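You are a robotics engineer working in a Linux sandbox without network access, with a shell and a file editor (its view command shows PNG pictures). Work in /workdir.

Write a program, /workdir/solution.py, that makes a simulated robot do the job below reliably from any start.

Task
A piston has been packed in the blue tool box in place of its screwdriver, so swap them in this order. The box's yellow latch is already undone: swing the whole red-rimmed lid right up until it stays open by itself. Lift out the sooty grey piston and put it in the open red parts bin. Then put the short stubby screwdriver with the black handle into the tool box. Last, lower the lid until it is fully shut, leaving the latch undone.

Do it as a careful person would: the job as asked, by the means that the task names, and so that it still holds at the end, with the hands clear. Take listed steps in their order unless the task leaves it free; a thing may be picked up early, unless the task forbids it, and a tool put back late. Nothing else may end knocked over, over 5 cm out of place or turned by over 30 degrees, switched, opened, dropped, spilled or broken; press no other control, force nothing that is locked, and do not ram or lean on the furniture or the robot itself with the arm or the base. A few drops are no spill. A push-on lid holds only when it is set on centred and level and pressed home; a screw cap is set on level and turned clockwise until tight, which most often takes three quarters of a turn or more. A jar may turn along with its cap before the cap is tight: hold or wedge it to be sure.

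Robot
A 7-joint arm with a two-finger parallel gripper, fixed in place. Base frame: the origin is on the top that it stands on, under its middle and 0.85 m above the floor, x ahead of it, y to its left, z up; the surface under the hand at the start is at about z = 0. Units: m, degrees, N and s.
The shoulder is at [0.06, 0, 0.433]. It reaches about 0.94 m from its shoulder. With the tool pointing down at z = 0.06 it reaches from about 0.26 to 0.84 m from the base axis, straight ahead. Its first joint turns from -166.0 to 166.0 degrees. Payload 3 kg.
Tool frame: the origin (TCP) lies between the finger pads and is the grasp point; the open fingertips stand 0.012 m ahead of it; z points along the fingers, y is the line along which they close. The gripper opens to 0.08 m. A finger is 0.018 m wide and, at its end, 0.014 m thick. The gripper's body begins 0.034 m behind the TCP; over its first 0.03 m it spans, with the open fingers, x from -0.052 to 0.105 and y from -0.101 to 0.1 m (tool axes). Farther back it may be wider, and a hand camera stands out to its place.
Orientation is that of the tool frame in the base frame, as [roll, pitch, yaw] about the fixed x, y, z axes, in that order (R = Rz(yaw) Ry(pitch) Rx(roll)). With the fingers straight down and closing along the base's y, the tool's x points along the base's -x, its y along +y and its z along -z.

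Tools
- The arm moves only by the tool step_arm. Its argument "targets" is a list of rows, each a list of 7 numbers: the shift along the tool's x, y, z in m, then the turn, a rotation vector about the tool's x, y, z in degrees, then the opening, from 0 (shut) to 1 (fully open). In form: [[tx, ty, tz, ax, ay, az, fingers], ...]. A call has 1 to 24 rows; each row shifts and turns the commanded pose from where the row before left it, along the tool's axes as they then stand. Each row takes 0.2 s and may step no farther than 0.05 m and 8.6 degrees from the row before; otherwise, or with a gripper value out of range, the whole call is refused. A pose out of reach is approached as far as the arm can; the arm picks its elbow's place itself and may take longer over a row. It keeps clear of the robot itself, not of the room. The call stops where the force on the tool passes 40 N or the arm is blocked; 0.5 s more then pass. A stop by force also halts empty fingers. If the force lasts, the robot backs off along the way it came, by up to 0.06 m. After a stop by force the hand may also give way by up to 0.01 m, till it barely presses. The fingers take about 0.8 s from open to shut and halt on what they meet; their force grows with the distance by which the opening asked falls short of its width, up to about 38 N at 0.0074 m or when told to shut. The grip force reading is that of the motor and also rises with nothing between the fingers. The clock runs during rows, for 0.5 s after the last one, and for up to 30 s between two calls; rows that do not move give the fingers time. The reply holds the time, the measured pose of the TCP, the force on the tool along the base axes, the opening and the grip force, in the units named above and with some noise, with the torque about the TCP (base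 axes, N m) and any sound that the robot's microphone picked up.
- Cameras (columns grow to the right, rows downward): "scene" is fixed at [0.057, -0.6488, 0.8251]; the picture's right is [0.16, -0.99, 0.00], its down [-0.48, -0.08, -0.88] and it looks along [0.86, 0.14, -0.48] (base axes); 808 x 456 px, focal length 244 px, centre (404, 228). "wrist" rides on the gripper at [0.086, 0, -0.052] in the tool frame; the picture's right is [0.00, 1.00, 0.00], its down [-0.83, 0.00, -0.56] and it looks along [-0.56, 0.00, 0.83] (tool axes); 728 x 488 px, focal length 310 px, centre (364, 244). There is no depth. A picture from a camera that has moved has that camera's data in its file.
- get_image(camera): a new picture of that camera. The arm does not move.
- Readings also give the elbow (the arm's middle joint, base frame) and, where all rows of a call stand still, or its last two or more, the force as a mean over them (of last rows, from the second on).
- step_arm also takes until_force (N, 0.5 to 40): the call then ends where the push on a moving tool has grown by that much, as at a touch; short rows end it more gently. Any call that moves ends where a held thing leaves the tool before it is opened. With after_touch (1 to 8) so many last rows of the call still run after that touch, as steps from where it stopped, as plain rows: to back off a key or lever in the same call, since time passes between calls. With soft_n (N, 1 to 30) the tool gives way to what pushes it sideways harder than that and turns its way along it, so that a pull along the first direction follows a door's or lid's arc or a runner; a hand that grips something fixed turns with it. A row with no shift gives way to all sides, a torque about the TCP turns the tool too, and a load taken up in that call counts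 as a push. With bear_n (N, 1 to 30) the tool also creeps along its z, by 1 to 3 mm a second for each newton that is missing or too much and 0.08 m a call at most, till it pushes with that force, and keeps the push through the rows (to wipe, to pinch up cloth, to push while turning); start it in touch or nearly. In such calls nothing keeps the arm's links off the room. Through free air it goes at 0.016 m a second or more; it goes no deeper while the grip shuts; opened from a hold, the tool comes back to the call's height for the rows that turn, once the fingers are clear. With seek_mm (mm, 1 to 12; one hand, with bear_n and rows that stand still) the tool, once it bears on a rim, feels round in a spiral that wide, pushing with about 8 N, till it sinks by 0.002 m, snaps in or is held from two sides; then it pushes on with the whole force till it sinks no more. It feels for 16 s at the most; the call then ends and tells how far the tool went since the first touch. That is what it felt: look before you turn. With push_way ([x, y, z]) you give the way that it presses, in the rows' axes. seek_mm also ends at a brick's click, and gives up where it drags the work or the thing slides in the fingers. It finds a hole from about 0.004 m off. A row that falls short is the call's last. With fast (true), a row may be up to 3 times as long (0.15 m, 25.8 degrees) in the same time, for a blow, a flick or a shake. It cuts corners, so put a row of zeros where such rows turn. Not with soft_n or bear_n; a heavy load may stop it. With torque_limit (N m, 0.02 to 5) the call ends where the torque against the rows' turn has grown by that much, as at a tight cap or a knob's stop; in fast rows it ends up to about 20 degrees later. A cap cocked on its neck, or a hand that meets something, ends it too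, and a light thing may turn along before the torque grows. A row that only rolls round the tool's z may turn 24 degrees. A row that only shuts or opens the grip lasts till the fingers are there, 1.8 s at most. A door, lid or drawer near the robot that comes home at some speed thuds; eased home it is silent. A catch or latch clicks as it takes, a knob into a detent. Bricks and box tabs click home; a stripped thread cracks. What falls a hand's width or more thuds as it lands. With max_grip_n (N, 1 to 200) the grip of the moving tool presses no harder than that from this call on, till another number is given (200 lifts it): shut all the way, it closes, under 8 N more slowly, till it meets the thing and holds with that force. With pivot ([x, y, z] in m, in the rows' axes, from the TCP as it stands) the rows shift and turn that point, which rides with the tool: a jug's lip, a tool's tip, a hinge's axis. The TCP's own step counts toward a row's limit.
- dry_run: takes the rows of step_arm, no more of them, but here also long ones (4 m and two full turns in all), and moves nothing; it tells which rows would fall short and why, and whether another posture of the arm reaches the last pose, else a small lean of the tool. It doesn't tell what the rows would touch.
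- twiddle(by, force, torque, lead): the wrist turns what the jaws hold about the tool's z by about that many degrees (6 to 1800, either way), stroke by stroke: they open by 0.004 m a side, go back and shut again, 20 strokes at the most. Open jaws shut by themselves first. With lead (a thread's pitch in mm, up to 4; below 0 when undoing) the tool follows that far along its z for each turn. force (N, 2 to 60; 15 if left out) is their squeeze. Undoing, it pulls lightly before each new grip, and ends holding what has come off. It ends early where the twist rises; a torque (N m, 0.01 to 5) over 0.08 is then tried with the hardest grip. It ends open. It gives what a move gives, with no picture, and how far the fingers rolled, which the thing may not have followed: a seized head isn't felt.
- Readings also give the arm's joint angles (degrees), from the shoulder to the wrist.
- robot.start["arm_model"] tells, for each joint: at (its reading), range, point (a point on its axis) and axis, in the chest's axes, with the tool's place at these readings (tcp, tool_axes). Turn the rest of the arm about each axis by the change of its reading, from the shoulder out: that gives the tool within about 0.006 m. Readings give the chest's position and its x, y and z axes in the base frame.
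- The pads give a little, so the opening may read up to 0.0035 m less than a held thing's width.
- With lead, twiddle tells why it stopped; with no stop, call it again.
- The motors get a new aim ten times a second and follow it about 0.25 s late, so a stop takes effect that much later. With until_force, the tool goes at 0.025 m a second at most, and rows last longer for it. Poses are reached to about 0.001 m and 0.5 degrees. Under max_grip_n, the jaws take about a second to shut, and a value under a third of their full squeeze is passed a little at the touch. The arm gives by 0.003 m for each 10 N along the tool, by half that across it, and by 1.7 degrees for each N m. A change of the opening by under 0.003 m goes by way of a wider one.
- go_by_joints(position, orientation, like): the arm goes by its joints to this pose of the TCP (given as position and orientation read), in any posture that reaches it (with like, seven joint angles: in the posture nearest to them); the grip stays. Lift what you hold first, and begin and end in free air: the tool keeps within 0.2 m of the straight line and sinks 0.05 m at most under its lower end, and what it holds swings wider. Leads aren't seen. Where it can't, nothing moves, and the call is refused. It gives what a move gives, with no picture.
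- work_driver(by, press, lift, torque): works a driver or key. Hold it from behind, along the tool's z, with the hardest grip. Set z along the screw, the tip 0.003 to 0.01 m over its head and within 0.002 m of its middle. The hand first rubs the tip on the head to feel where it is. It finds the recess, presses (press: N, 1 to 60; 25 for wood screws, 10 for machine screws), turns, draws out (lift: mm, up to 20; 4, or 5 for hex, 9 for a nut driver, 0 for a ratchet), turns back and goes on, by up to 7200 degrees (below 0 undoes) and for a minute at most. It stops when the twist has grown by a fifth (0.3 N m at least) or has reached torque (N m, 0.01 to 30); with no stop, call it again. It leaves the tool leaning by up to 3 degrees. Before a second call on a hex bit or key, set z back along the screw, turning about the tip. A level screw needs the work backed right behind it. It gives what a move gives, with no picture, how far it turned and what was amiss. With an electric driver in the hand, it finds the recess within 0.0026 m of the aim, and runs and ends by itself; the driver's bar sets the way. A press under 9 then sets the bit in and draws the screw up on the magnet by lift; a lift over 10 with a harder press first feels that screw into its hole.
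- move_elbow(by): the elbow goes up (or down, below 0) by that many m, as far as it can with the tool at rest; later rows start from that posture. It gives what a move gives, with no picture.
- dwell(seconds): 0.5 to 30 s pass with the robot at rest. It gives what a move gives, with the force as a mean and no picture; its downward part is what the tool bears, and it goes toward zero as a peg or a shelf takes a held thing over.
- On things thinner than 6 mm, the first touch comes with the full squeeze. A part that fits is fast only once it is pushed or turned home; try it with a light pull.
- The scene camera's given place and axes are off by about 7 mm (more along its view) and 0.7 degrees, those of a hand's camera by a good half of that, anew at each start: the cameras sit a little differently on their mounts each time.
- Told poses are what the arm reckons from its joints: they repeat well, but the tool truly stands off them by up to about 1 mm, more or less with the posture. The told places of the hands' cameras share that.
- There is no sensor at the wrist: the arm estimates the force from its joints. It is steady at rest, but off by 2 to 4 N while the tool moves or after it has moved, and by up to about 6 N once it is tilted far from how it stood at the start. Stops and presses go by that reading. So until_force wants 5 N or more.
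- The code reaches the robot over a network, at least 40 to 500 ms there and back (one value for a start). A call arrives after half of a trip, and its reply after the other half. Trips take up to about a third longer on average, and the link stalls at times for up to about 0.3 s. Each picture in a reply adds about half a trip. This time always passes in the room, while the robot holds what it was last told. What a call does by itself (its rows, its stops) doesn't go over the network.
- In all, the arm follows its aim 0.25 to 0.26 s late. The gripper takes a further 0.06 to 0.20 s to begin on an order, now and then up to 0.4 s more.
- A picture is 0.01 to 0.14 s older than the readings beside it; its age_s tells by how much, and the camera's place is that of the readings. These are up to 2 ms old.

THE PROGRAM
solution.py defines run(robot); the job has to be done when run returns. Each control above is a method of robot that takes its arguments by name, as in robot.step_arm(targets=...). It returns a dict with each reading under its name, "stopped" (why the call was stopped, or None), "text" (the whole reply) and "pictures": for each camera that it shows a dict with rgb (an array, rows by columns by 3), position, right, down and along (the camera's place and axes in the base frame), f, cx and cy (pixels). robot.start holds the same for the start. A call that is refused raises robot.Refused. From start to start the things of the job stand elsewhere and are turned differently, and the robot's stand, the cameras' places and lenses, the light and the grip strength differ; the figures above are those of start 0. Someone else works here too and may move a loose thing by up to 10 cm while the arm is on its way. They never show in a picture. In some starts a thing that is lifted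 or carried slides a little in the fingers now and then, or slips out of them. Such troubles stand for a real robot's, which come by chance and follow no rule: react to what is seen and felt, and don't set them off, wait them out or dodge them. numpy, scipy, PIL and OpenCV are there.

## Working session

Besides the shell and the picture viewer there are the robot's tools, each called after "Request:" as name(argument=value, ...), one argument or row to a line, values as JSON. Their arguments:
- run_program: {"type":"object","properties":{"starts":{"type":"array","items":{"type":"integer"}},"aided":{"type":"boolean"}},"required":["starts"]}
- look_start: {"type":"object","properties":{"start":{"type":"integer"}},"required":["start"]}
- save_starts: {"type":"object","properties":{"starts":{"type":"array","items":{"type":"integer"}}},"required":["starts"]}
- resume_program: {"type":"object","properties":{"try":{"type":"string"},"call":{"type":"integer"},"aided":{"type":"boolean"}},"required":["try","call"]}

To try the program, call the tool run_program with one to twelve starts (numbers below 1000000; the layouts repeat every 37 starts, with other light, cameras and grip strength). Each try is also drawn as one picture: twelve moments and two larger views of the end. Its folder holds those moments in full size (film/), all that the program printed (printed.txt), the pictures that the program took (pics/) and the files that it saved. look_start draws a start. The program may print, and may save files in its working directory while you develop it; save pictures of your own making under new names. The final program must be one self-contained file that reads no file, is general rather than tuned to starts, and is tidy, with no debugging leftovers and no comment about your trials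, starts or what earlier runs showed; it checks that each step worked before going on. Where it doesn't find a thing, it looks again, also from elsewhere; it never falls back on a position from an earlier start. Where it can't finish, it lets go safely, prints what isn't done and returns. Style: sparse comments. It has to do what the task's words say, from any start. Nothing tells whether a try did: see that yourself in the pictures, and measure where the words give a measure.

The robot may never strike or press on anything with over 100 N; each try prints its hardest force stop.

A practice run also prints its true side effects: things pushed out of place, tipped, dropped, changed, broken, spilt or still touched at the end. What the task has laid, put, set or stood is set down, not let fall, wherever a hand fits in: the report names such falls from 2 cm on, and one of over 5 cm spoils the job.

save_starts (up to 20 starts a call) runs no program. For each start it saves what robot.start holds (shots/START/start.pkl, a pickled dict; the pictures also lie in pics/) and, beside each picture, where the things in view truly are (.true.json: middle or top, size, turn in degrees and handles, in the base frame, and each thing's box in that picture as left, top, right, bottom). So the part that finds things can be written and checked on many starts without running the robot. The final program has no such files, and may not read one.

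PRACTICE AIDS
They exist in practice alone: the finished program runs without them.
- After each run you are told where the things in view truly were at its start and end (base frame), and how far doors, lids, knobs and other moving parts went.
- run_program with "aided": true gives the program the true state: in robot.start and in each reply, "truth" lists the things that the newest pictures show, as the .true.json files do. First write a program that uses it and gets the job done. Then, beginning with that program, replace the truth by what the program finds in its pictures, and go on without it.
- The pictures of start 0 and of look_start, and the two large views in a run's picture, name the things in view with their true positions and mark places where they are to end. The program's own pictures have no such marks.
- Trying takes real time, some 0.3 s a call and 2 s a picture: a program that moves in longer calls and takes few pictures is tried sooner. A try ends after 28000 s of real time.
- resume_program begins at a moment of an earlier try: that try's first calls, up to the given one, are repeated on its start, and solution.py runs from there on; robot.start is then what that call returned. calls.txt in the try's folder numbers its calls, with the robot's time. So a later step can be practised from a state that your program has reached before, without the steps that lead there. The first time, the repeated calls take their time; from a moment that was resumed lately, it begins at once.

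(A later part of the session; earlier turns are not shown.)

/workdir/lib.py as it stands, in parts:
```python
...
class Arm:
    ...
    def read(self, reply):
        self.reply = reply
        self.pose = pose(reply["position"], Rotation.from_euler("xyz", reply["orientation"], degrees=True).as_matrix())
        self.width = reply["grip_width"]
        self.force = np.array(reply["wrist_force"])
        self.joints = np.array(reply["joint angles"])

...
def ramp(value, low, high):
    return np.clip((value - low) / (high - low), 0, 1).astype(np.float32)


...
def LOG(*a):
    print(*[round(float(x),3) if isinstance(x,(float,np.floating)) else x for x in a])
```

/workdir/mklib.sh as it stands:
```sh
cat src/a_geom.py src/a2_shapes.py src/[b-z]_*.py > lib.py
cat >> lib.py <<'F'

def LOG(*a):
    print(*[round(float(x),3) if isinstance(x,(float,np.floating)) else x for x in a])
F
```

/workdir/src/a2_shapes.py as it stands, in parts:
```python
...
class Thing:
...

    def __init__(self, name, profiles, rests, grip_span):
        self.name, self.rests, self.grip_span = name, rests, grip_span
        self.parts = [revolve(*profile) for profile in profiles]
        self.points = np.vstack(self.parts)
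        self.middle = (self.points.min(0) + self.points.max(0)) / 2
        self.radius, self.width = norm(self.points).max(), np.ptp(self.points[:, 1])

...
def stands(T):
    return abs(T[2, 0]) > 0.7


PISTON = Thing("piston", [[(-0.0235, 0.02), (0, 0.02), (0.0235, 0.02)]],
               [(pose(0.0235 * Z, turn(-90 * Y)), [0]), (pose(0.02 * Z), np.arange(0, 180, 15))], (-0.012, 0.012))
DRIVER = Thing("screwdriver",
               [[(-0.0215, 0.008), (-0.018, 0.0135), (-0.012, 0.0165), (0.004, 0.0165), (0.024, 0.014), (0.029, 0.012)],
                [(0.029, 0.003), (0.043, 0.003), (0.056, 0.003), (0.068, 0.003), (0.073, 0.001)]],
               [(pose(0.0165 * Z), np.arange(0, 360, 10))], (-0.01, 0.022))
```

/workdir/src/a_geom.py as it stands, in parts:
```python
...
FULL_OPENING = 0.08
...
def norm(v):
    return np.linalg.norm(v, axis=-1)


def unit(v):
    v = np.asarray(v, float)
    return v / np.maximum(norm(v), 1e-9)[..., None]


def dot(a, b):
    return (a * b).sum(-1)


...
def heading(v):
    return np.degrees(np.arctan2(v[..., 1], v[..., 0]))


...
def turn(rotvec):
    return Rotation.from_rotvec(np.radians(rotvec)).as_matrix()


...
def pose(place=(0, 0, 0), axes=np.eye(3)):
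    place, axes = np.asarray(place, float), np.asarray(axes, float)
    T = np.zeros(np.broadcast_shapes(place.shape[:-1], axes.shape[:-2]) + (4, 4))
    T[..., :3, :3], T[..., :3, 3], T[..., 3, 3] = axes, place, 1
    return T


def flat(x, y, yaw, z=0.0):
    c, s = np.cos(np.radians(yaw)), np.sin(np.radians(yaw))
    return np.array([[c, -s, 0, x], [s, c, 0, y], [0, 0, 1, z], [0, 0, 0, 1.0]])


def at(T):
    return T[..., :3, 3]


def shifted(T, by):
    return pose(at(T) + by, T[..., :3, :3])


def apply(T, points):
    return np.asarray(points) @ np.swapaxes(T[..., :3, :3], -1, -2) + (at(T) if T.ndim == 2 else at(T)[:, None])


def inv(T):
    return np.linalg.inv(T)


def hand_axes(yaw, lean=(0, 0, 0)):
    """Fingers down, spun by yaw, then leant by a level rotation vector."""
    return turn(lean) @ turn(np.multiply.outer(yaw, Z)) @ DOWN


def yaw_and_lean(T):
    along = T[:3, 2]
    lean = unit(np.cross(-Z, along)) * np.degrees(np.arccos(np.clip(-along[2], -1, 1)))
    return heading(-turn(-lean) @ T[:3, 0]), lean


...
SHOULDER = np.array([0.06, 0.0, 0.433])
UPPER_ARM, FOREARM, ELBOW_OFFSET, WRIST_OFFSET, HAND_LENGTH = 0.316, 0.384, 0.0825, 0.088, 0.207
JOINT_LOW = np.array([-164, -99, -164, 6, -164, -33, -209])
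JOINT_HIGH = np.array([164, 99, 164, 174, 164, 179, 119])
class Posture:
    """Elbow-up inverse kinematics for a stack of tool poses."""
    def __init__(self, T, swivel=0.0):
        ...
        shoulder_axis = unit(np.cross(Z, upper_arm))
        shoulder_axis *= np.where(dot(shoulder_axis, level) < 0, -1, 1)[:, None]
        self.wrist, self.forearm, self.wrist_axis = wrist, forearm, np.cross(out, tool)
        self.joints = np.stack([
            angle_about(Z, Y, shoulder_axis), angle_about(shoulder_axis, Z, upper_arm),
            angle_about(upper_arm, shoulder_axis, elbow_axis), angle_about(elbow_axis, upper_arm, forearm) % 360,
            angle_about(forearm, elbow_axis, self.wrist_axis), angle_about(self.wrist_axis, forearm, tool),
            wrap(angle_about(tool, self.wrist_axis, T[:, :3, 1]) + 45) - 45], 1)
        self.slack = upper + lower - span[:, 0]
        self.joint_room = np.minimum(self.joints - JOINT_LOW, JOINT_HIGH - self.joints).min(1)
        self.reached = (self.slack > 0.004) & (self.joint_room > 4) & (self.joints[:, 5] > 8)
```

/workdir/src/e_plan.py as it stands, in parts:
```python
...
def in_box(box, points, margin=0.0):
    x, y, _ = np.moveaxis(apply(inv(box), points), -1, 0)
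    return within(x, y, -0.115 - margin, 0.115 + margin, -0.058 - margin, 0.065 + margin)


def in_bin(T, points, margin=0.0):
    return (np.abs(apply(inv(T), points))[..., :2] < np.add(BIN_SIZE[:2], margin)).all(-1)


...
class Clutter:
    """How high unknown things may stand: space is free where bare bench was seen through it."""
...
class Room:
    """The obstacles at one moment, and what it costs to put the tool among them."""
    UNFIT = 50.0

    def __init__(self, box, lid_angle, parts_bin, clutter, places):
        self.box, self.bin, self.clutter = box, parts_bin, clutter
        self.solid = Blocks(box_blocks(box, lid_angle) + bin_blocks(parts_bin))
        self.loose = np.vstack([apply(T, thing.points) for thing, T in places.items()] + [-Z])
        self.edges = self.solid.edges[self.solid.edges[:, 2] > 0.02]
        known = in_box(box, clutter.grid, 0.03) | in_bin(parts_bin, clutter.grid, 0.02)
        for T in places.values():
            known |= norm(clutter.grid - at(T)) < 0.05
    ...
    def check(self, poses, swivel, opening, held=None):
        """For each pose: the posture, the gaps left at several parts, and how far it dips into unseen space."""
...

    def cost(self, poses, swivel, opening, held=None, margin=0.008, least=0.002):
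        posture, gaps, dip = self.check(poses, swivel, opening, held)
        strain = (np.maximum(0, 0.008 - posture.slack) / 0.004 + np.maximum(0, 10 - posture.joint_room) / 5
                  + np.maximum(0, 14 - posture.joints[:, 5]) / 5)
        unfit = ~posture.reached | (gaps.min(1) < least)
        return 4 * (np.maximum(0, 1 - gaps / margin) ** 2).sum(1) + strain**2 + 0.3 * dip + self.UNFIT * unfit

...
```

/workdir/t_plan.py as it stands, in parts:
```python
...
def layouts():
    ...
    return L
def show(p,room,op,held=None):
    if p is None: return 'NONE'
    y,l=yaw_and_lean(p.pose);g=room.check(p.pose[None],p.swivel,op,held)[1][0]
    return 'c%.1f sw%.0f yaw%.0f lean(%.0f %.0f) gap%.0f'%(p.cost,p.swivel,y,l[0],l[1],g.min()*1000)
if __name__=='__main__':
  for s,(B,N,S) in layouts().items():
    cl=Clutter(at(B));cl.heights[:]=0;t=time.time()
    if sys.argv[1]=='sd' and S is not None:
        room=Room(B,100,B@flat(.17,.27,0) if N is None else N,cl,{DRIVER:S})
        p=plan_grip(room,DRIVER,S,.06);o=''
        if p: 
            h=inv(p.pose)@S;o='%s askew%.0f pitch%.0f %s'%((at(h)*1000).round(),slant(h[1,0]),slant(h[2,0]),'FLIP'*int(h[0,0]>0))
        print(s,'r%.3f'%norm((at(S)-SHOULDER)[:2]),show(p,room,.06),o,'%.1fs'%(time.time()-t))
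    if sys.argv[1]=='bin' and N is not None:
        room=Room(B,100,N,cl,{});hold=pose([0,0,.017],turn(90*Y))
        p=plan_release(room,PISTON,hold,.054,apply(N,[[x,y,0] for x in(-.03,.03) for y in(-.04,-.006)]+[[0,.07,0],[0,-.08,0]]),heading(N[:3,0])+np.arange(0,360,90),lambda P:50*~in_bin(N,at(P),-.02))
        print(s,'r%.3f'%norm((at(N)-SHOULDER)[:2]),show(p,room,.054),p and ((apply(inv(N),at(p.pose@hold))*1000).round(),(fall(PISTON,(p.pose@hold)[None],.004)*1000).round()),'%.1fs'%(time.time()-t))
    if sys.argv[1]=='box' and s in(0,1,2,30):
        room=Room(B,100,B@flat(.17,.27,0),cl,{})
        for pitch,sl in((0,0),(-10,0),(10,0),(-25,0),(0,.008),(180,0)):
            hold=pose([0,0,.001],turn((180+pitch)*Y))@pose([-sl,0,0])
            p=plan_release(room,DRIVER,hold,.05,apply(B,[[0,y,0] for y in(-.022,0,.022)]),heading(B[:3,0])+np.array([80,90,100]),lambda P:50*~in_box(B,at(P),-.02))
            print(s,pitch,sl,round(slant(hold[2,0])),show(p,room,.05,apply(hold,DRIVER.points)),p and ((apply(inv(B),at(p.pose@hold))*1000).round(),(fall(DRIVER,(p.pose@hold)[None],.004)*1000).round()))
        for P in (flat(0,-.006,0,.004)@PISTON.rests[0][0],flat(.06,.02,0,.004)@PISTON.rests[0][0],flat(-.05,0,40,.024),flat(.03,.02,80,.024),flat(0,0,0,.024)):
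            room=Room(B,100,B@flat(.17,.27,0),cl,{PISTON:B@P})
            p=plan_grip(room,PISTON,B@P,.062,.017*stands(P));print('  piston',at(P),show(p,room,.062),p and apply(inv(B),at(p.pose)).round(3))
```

```bash
cd /workdir && python - <<'F'
p='/workdir/src/e_plan.py';s=open(p).read()
s=s.replace('''among them."""
    UNFIT = 50.0
''','''among them."""
''')
s=s[:s.index("    def cost(self, poses, swivel, opening, held=None, margin")]+'''    def cost(self, poses, swivel, opening, held=None, margin=0.008):
        """A price for each pose, and a fault that is above zero where the pose is not possible."""
        posture, gaps, dip = self.check(poses, swivel, opening, held)
        price = 4 * (ramp(gaps, margin, 0) ** 2).sum(1) + ramp(posture.ease, 1, 0) ** 2 + 0.3 * dip
        return np.array([price, np.maximum(0, -posture.ease) + np.maximum(0, 0.002 - gaps).sum(1) / 0.004])

    def visit_cost(self, poses, swivel, opening, held=None):
        """The price and fault of going down to each pose and coming away again."""
        back = poses @ BACK_OFF
        price, fault = np.max([self.cost(T, swivel, opening, held) for T in (poses, back, shifted(back, 0.035 * Z))], 0)
        return (price + 0.15 * (swivel != 0) + (swivel / 60) ** 2,
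                fault + np.maximum(0, -Posture(shifted(back, 0.1 * Z)).ease))


# ---------------------------------------------------------------- choosing poses

BACK_OFF = pose(-0.018 * Z)
Plan = collections.namedtuple("Plan", "pose swivel opening price")


def search(cost, poses, opening, reach):
    """Improves each pose at random, with the elbow's swivel, and keeps the best; None if none is possible."""
    random, swivels = np.random.default_rng(0), np.zeros(len(poses))
    for scale in np.geomspace(1, 0.06, 24):
        tries = max(24, 160 // len(poses))
        steps = scale * random.normal(size=(len(poses) * tries, 7))
        steps *= (random.random(steps.shape) < 0.6) * random.uniform(0.3, 1.3, (len(steps), 1))
        steps[::tries] = 0
        poses, swivels = np.repeat(poses, tries, 0), np.repeat(swivels, tries) + 30 * steps[:, 6]
        poses = pose(at(poses) + reach * steps[:, :3], poses[:, :3, :3] @ turn(12 * steps[:, 3:6]))
        swivels = np.clip(swivels, -55, 55) * (np.abs(swivels) > 6)
        price, fault = cost(poses, swivels)
        total = price + 15 * fault + 2 * (fault > 0) / scale
        best = total.reshape(-1, tries).argmin(1) + np.arange(0, len(total), tries)
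        best = best[total[best].argsort()][:max(2, int(0.8 * len(best)))]
        poses, swivels = poses[best], swivels[best]
    LOG('  search', price[best[0]], fault[best[0]], swivels[0], *at(poses[0]), yaw_and_lean(poses[0])[0], *yaw_and_lean(poses[0])[1][:2])
    return None if fault[best[0]] > 0 else Plan(poses[0], swivels[0], opening, price[best[0]])


def slant(sine):
    return np.degrees(np.arcsin(np.clip(sine, -1, 1)))


def excess(value, low, high):
    return np.abs(value - np.clip(value, low, high))


def seeds(places, yaws):
    """Poses at these places, leant outward as far as the reach asks."""
    found = []
    for place, yaw in itertools.product(places, yaws):
        out = (place - SHOULDER) * [1, 1, 0]
        lean = np.clip(400 * (norm(out) - 0.3 * place[2] - 0.76), 0, 32)
        found.append(pose(place, hand_axes(yaw, lean * np.cross(unit(out), Z))))
    return np.array(found)


def plan_grip(room, thing, place, span, opening):
    """A grip across the thing; `span` is the least, best and greatest place along its axis."""
    upright, (low, along, high) = stands(place), span
    play = (0.003, 0.012 if opening == FULL_OPENING else 0.004, 0.004)

    def cost(poses, swivel):
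        local = inv(poses) @ place
        axis = local[:, :3, 0]
        slide = -dot(at(local), axis)
        off = at(local) + slide[:, None] * axis
        askew, pitch = slant(axis[:, 1]), slant(axis[:, 0] if upright else axis[:, 2])
        price, fault = room.visit_cost(poses, swivel, opening)
        price += ((off / play) ** 2).sum(1) + ((slide - along) / 0.005) ** 2 + (askew / 12) ** 2 + (pitch / 15) ** 2
        # The screwdriver only fits into the box with its tip away from the hand camera.
        price += 2.0 * (thing is DRIVER) * (axis[:, 0] > 0)
        fault += (excess(slide, low, high) + excess(norm(off[:, ::2]), 0, 0.008)) / 0.003 + excess(askew, -32, 32) / 10
        return price, fault

    yaw = heading(room.box[:3, 0] if upright else place[:3, 0])
    yaws = yaw + (np.arange(0, 360, 30) if upright else np.add.outer([0, 180], [-20, 0, 0, 20]).ravel())
    return search(cost, seeds([apply(place, along * X) + 0.002 * Z], yaws), opening, 0.007)


def fall(thing, places, floor):
    """How far the thing's middle would sink if it were let go at these places."""
    return apply(places, [thing.middle])[:, 0, 2] - floor - thing.rests[0][0][2, 3]


def plan_release(room, thing, hold, opening, starts, wish):
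    """A pose that sets the held thing down gently; `wish` gives the price and fault of where it ends."""
    held = apply(hold, thing.points)

    def cost(poses, swivel):
        floor = room.floor(at(poses))
        gap = apply(poses, held)[..., 2].min(1) - floor
        drop = fall(thing, poses @ hold, floor)
        price, fault = np.add(room.visit_cost(poses, swivel, opening, held), wish(poses @ hold))
        return (price + (np.abs(gap) + drop) / 0.012 + 4 * ramp(drop, 0.012, 0.02),
                fault + excess(gap, -0.001, 1) / 0.003 + excess(drop, -1, 0.046) / 0.01)

    return search(cost, starts, opening, 0.014)


'''
open(p,'w').write(s)
p='/workdir/src/a_geom.py';s=open(p).read()
s=s[:s.index("        self.slack = upper")]+'''        slack = upper + lower - span[:, 0]
        joint_room = np.minimum(self.joints - JOINT_LOW, JOINT_HIGH - self.joints).min(1)
        # Below zero the pose is out of reach; from one on it is comfortable.
        self.ease = np.minimum((slack - 0.004) / 0.004, (joint_room - 4) / 6)


'''
s=s.replace("[-164, -99, -164, 6, -164, -33, -209]","[-164, -99, -164, 6, -164, 4, -209]")
open(p,'w').write(s)
p='/workdir/src/a2_shapes.py';s=open(p).read()
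s=s.replace(", grip_span):","):").replace(", self.grip_span = name, rests, grip_span"," = name, rests").replace(", (-0.012, 0.012))",")").replace(", (-0.01, 0.022))",")")
open(p,'w').write(s)
p='/workdir/t_plan.py';s=open(p).read()
s=s[:s.index("def show")]+'''def show(p,room,op,held=None):
    if p is None: return 'NONE'
    y,l=yaw_and_lean(p.pose);g=room.check(p.pose[None],p.swivel,op,held)[1][0]
    return 'c%.1f sw%.0f yaw%.0f lean(%.0f %.0f) gap%.0f'%(p.price,p.swivel,y,l[0],l[1],g.min()*1000)
if __name__=='__main__':
  for s,(B,N,S) in layouts().items():
    if sys.argv[2:] and str(s) not in sys.argv[2:]: continue
    cl=Clutter(at(B));cl.heights[:]=0;t=time.time()
    if sys.argv[1]=='sd' and S is not None:
      for span,op in(((-.01,0,.02),.06),((-.01,0,.02),.08),((.041,.046,.066),.03)):
        room=Room(B,100,B@flat(.17,.27,0) if N is None else N,cl,{DRIVER:S})
        p=plan_grip(room,DRIVER,S,span,op);o=''
        if p: 
            h=inv(p.pose)@S;o='%s askew%.0f pitch%.0f %s'%((at(h)*1000).round(),slant(h[1,0]),slant(h[2,0]),'FLIP'*int(h[0,0]>0))
        print(s,op,show(p,room,op),o)
    if sys.argv[1]=='bin' and N is not None:
        room=Room(B,100,N,cl,{});hold=pose([0,0,.025],turn(90*Y));y=heading(N[:3,0])
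        st=np.vstack([seeds(apply(N,[[x,y,.05] for x in(-.03,.03) for y in(-.05,-.01)]),y+np.array([0,180])),seeds(apply(N,[[0,y,.095] for y in(-.07,.07)]),y+np.array([90,270]))])
        p=plan_release(room,PISTON,hold,.054,st,lambda P:np.array([0*P[:,0,0],~in_bin(N,at(P),-.02)]))
        print(s,'r%.3f'%norm((at(N)-SHOULDER)[:2]),show(p,room,.054),p and ((apply(inv(N),at(p.pose@hold))*1000).round(),(fall(PISTON,(p.pose@hold)[None],.004)*1000).round()),'%.1fs'%(time.time()-t))
    if sys.argv[1]=='box':
        room=Room(B,100,B@flat(.17,.27,0),cl,{})
        for pitch,sl in((0,0),(-10,0),(10,0),(-25,0),(25,0),(0,.008),(180,0)):
            hold=pose([0,0,.001],turn((180+pitch)*Y))@pose([-sl,0,0])
            p=plan_release(room,DRIVER,hold,.05,seeds(apply(B,[[0,y,.025] for y in(-.022,0,.022)]),heading(B[:3,0])+np.array([80,90,100])),lambda P:np.array([0*P[:,0,0],~in_box(B,at(P),-.02)]))
            print(s,pitch,sl,round(slant(hold[2,0])),show(p,room,.05,apply(hold,DRIVER.points)),p and ((apply(inv(B),at(p.pose@hold))*1000).round(),(fall(DRIVER,(p.pose@hold)[None],.004)*1000).round()))
        for P in (flat(0,-.006,0,.004)@PISTON.rests[0][0],flat(.06,.02,0,.004)@PISTON.rests[0][0],flat(-.05,0,40,.024),flat(.03,.02,80,.024),flat(0,0,0,.024)):
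            room=Room(B,100,B@flat(.17,.27,0),cl,{PISTON:B@P})
            p=plan_grip(room,PISTON,B@P,(.005,.017,.028) if stands(P) else (-.012,0,.012),.062);print('  piston',at(P),show(p,room,.062),p and apply(inv(B),at(p.pose)).round(3))
'''
open(p,'w').write(s)
F
sh mklib.sh; export OMP_NUM_THREADS=1; (python t_plan.py sd 0 2 10 12 14 16 18 22 23 30 36 > v/sd.txt 2>&1 &  (python t_plan.py bin 12 24 29; python t_plan.py box 1) > v/bin.txt 2>&1; wait); cat v/sd.txt v/bin.txt
```

```text
0 0.06 NONE 
0 0.08 NONE 
0 0.03 c8.7 sw0 yaw134 lean(15 -6) gap4 [ 46. -19.   6.] askew24 pitch-0 
2 0.06 NONE 
2 0.08 NONE 
2 0.03 NONE 
10 0.06 c6.3 sw0 yaw120 lean(-9 -16) gap5 [-1. -1.  7.] askew-11 pitch-14 
10 0.08 c6.1 sw0 yaw121 lean(-15 -14) gap6 [  2. -11.   6.] askew-11 pitch-19 
10 0.03 c1.3 sw0 yaw110 lean(3 -11) gap6 [47. -0.  5.] askew0 pitch-1 
12 0.06 c22.8 sw21 yaw159 lean(-3 -30) gap4 [10. -3. 14.] askew-20 pitch-25 
12 0.08 c18.0 sw16 yaw163 lean(-4 -31) gap5 [ 9. -7. 13.] askew-23 pitch-26 
12 0.03 c3.1 sw15 yaw142 lean(-2 -17) gap6 [46.  1. 16.] askew-2 pitch-14 
14 0.06 c15.6 sw17 yaw-112 lean(18 -18) gap2 [-4.  5.  7.] askew30 pitch-16 
14 0.08 NONE 
14 0.03 c7.7 sw24 yaw97 lean(3 -23) gap4 [-47.   1.   8.] askew0 pitch-0 FLIP
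16 0.06 c10.0 sw28 yaw-106 lean(37 -14) gap6 [-0.  1.  5.] askew11 pitch-38 
16 0.08 c9.3 sw27 yaw-109 lean(37 -13) gap6 [1. 4. 4.] askew13 pitch-38 
16 0.03 c4.8 sw6 yaw-97 lean(22 -9) gap6 [43. -0. 23.] askew2 pitch-23 
18 0.06 NONE 
18 0.08 NONE 
18 0.03 c5.2 sw-10 yaw145 lean(13 -14) gap6 [48. -0. 12.] askew1 pitch-5 
22 0.06 c8.4 sw0 yaw125 lean(-6 -18) gap3 [-0. -1.  8.] askew-14 pitch-12 
22 0.08 c8.4 sw0 yaw122 lean(-10 -14) gap5 [  2. -14.   8.] askew-11 pitch-15 
22 0.03 c1.9 sw0 yaw111 lean(5 -13) gap6 [47. -1.  5.] askew1 pitch-1 
23 0.06 c26.9 sw29 yaw5 lean(12 -35) gap4 [-9. -2. 15.] askew25 pitch-29 FLIP
23 0.08 c26.1 sw27 yaw-180 lean(7 -31) gap4 [14. -3. 16.] askew-20 pitch-27 
23 0.03 c4.0 sw34 yaw163 lean(6 -16) gap6 [46.  2. 16.] askew-2 pitch-13 
30 0.06 NONE 
30 0.08 NONE 
30 0.03 NONE 
36 0.06 c10.0 sw19 yaw-30 lean(14 13) gap5 [ 1. -1.  5.] askew30 pitch-13 
36 0.08 c9.9 sw18 yaw-31 lean(13 14) gap6 [0. 2. 5.] askew31 pitch-14 
36 0.03 c5.2 sw15 yaw-7 lean(21 -0) gap5 [47. -7.  8.] askew6 pitch-0 
12 r0.799 c8.5 sw-0 yaw116 lean(-3 -9) gap7 (array([ -2., -18.,  55.]), array([28.])) 2.7s
24 r0.857 c11.6 sw0 yaw179 lean(-0 0) gap7 (array([ 7., 73., 73.]), array([45.])) 2.4s
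29 r0.814 c0.2 sw0 yaw0 lean(5 3) gap8 (array([-32., -48.,  29.]), array([2.])) 2.1s
1 0 0 0 c-0.2 sw0 yaw85 lean(-11 1) gap7 (array([ -1., -22.,  22.]), array([-3.]))
1 -10 0 -10 c-0.0 sw0 yaw95 lean(-13 -1) gap7 (array([  1., -22.,  21.]), array([-1.]))
1 10 0 10 c-0.1 sw7 yaw93 lean(-4 5) gap8 (array([ -5., -21.,  23.]), array([-3.]))
1 -25 0 -25 c0.6 sw0 yaw89 lean(-13 0) gap8 (array([ -1., -22.,  23.]), array([7.]))
1 25 0 25 c0.3 sw10 yaw91 lean(4 5) gap8 (array([ -3., -18.,  31.]), array([1.]))
1 0 0.008 0 c-0.1 sw8 yaw83 lean(-11 2) gap7 (array([ -3., -22.,  23.]), array([-3.]))
1 180 0 0 c1.2 sw14 yaw90 lean(7 2) gap4 (array([-2., -5., 21.]), array([-3.]))
  piston [ 0.     -0.006   0.0275] c0.2 sw9 yaw92 lean(-1 0) gap10 [ 0.    -0.006  0.044]
  piston [0.06   0.02   0.0275] c4.2 sw27 yaw91 lean(6 -14) gap4 [0.057 0.019 0.048]
  piston [-0.05   0.     0.024] NONE None
  piston [0.03  0.02  0.024] NONE None
  piston [0.    0.    0.024] NONE None
```

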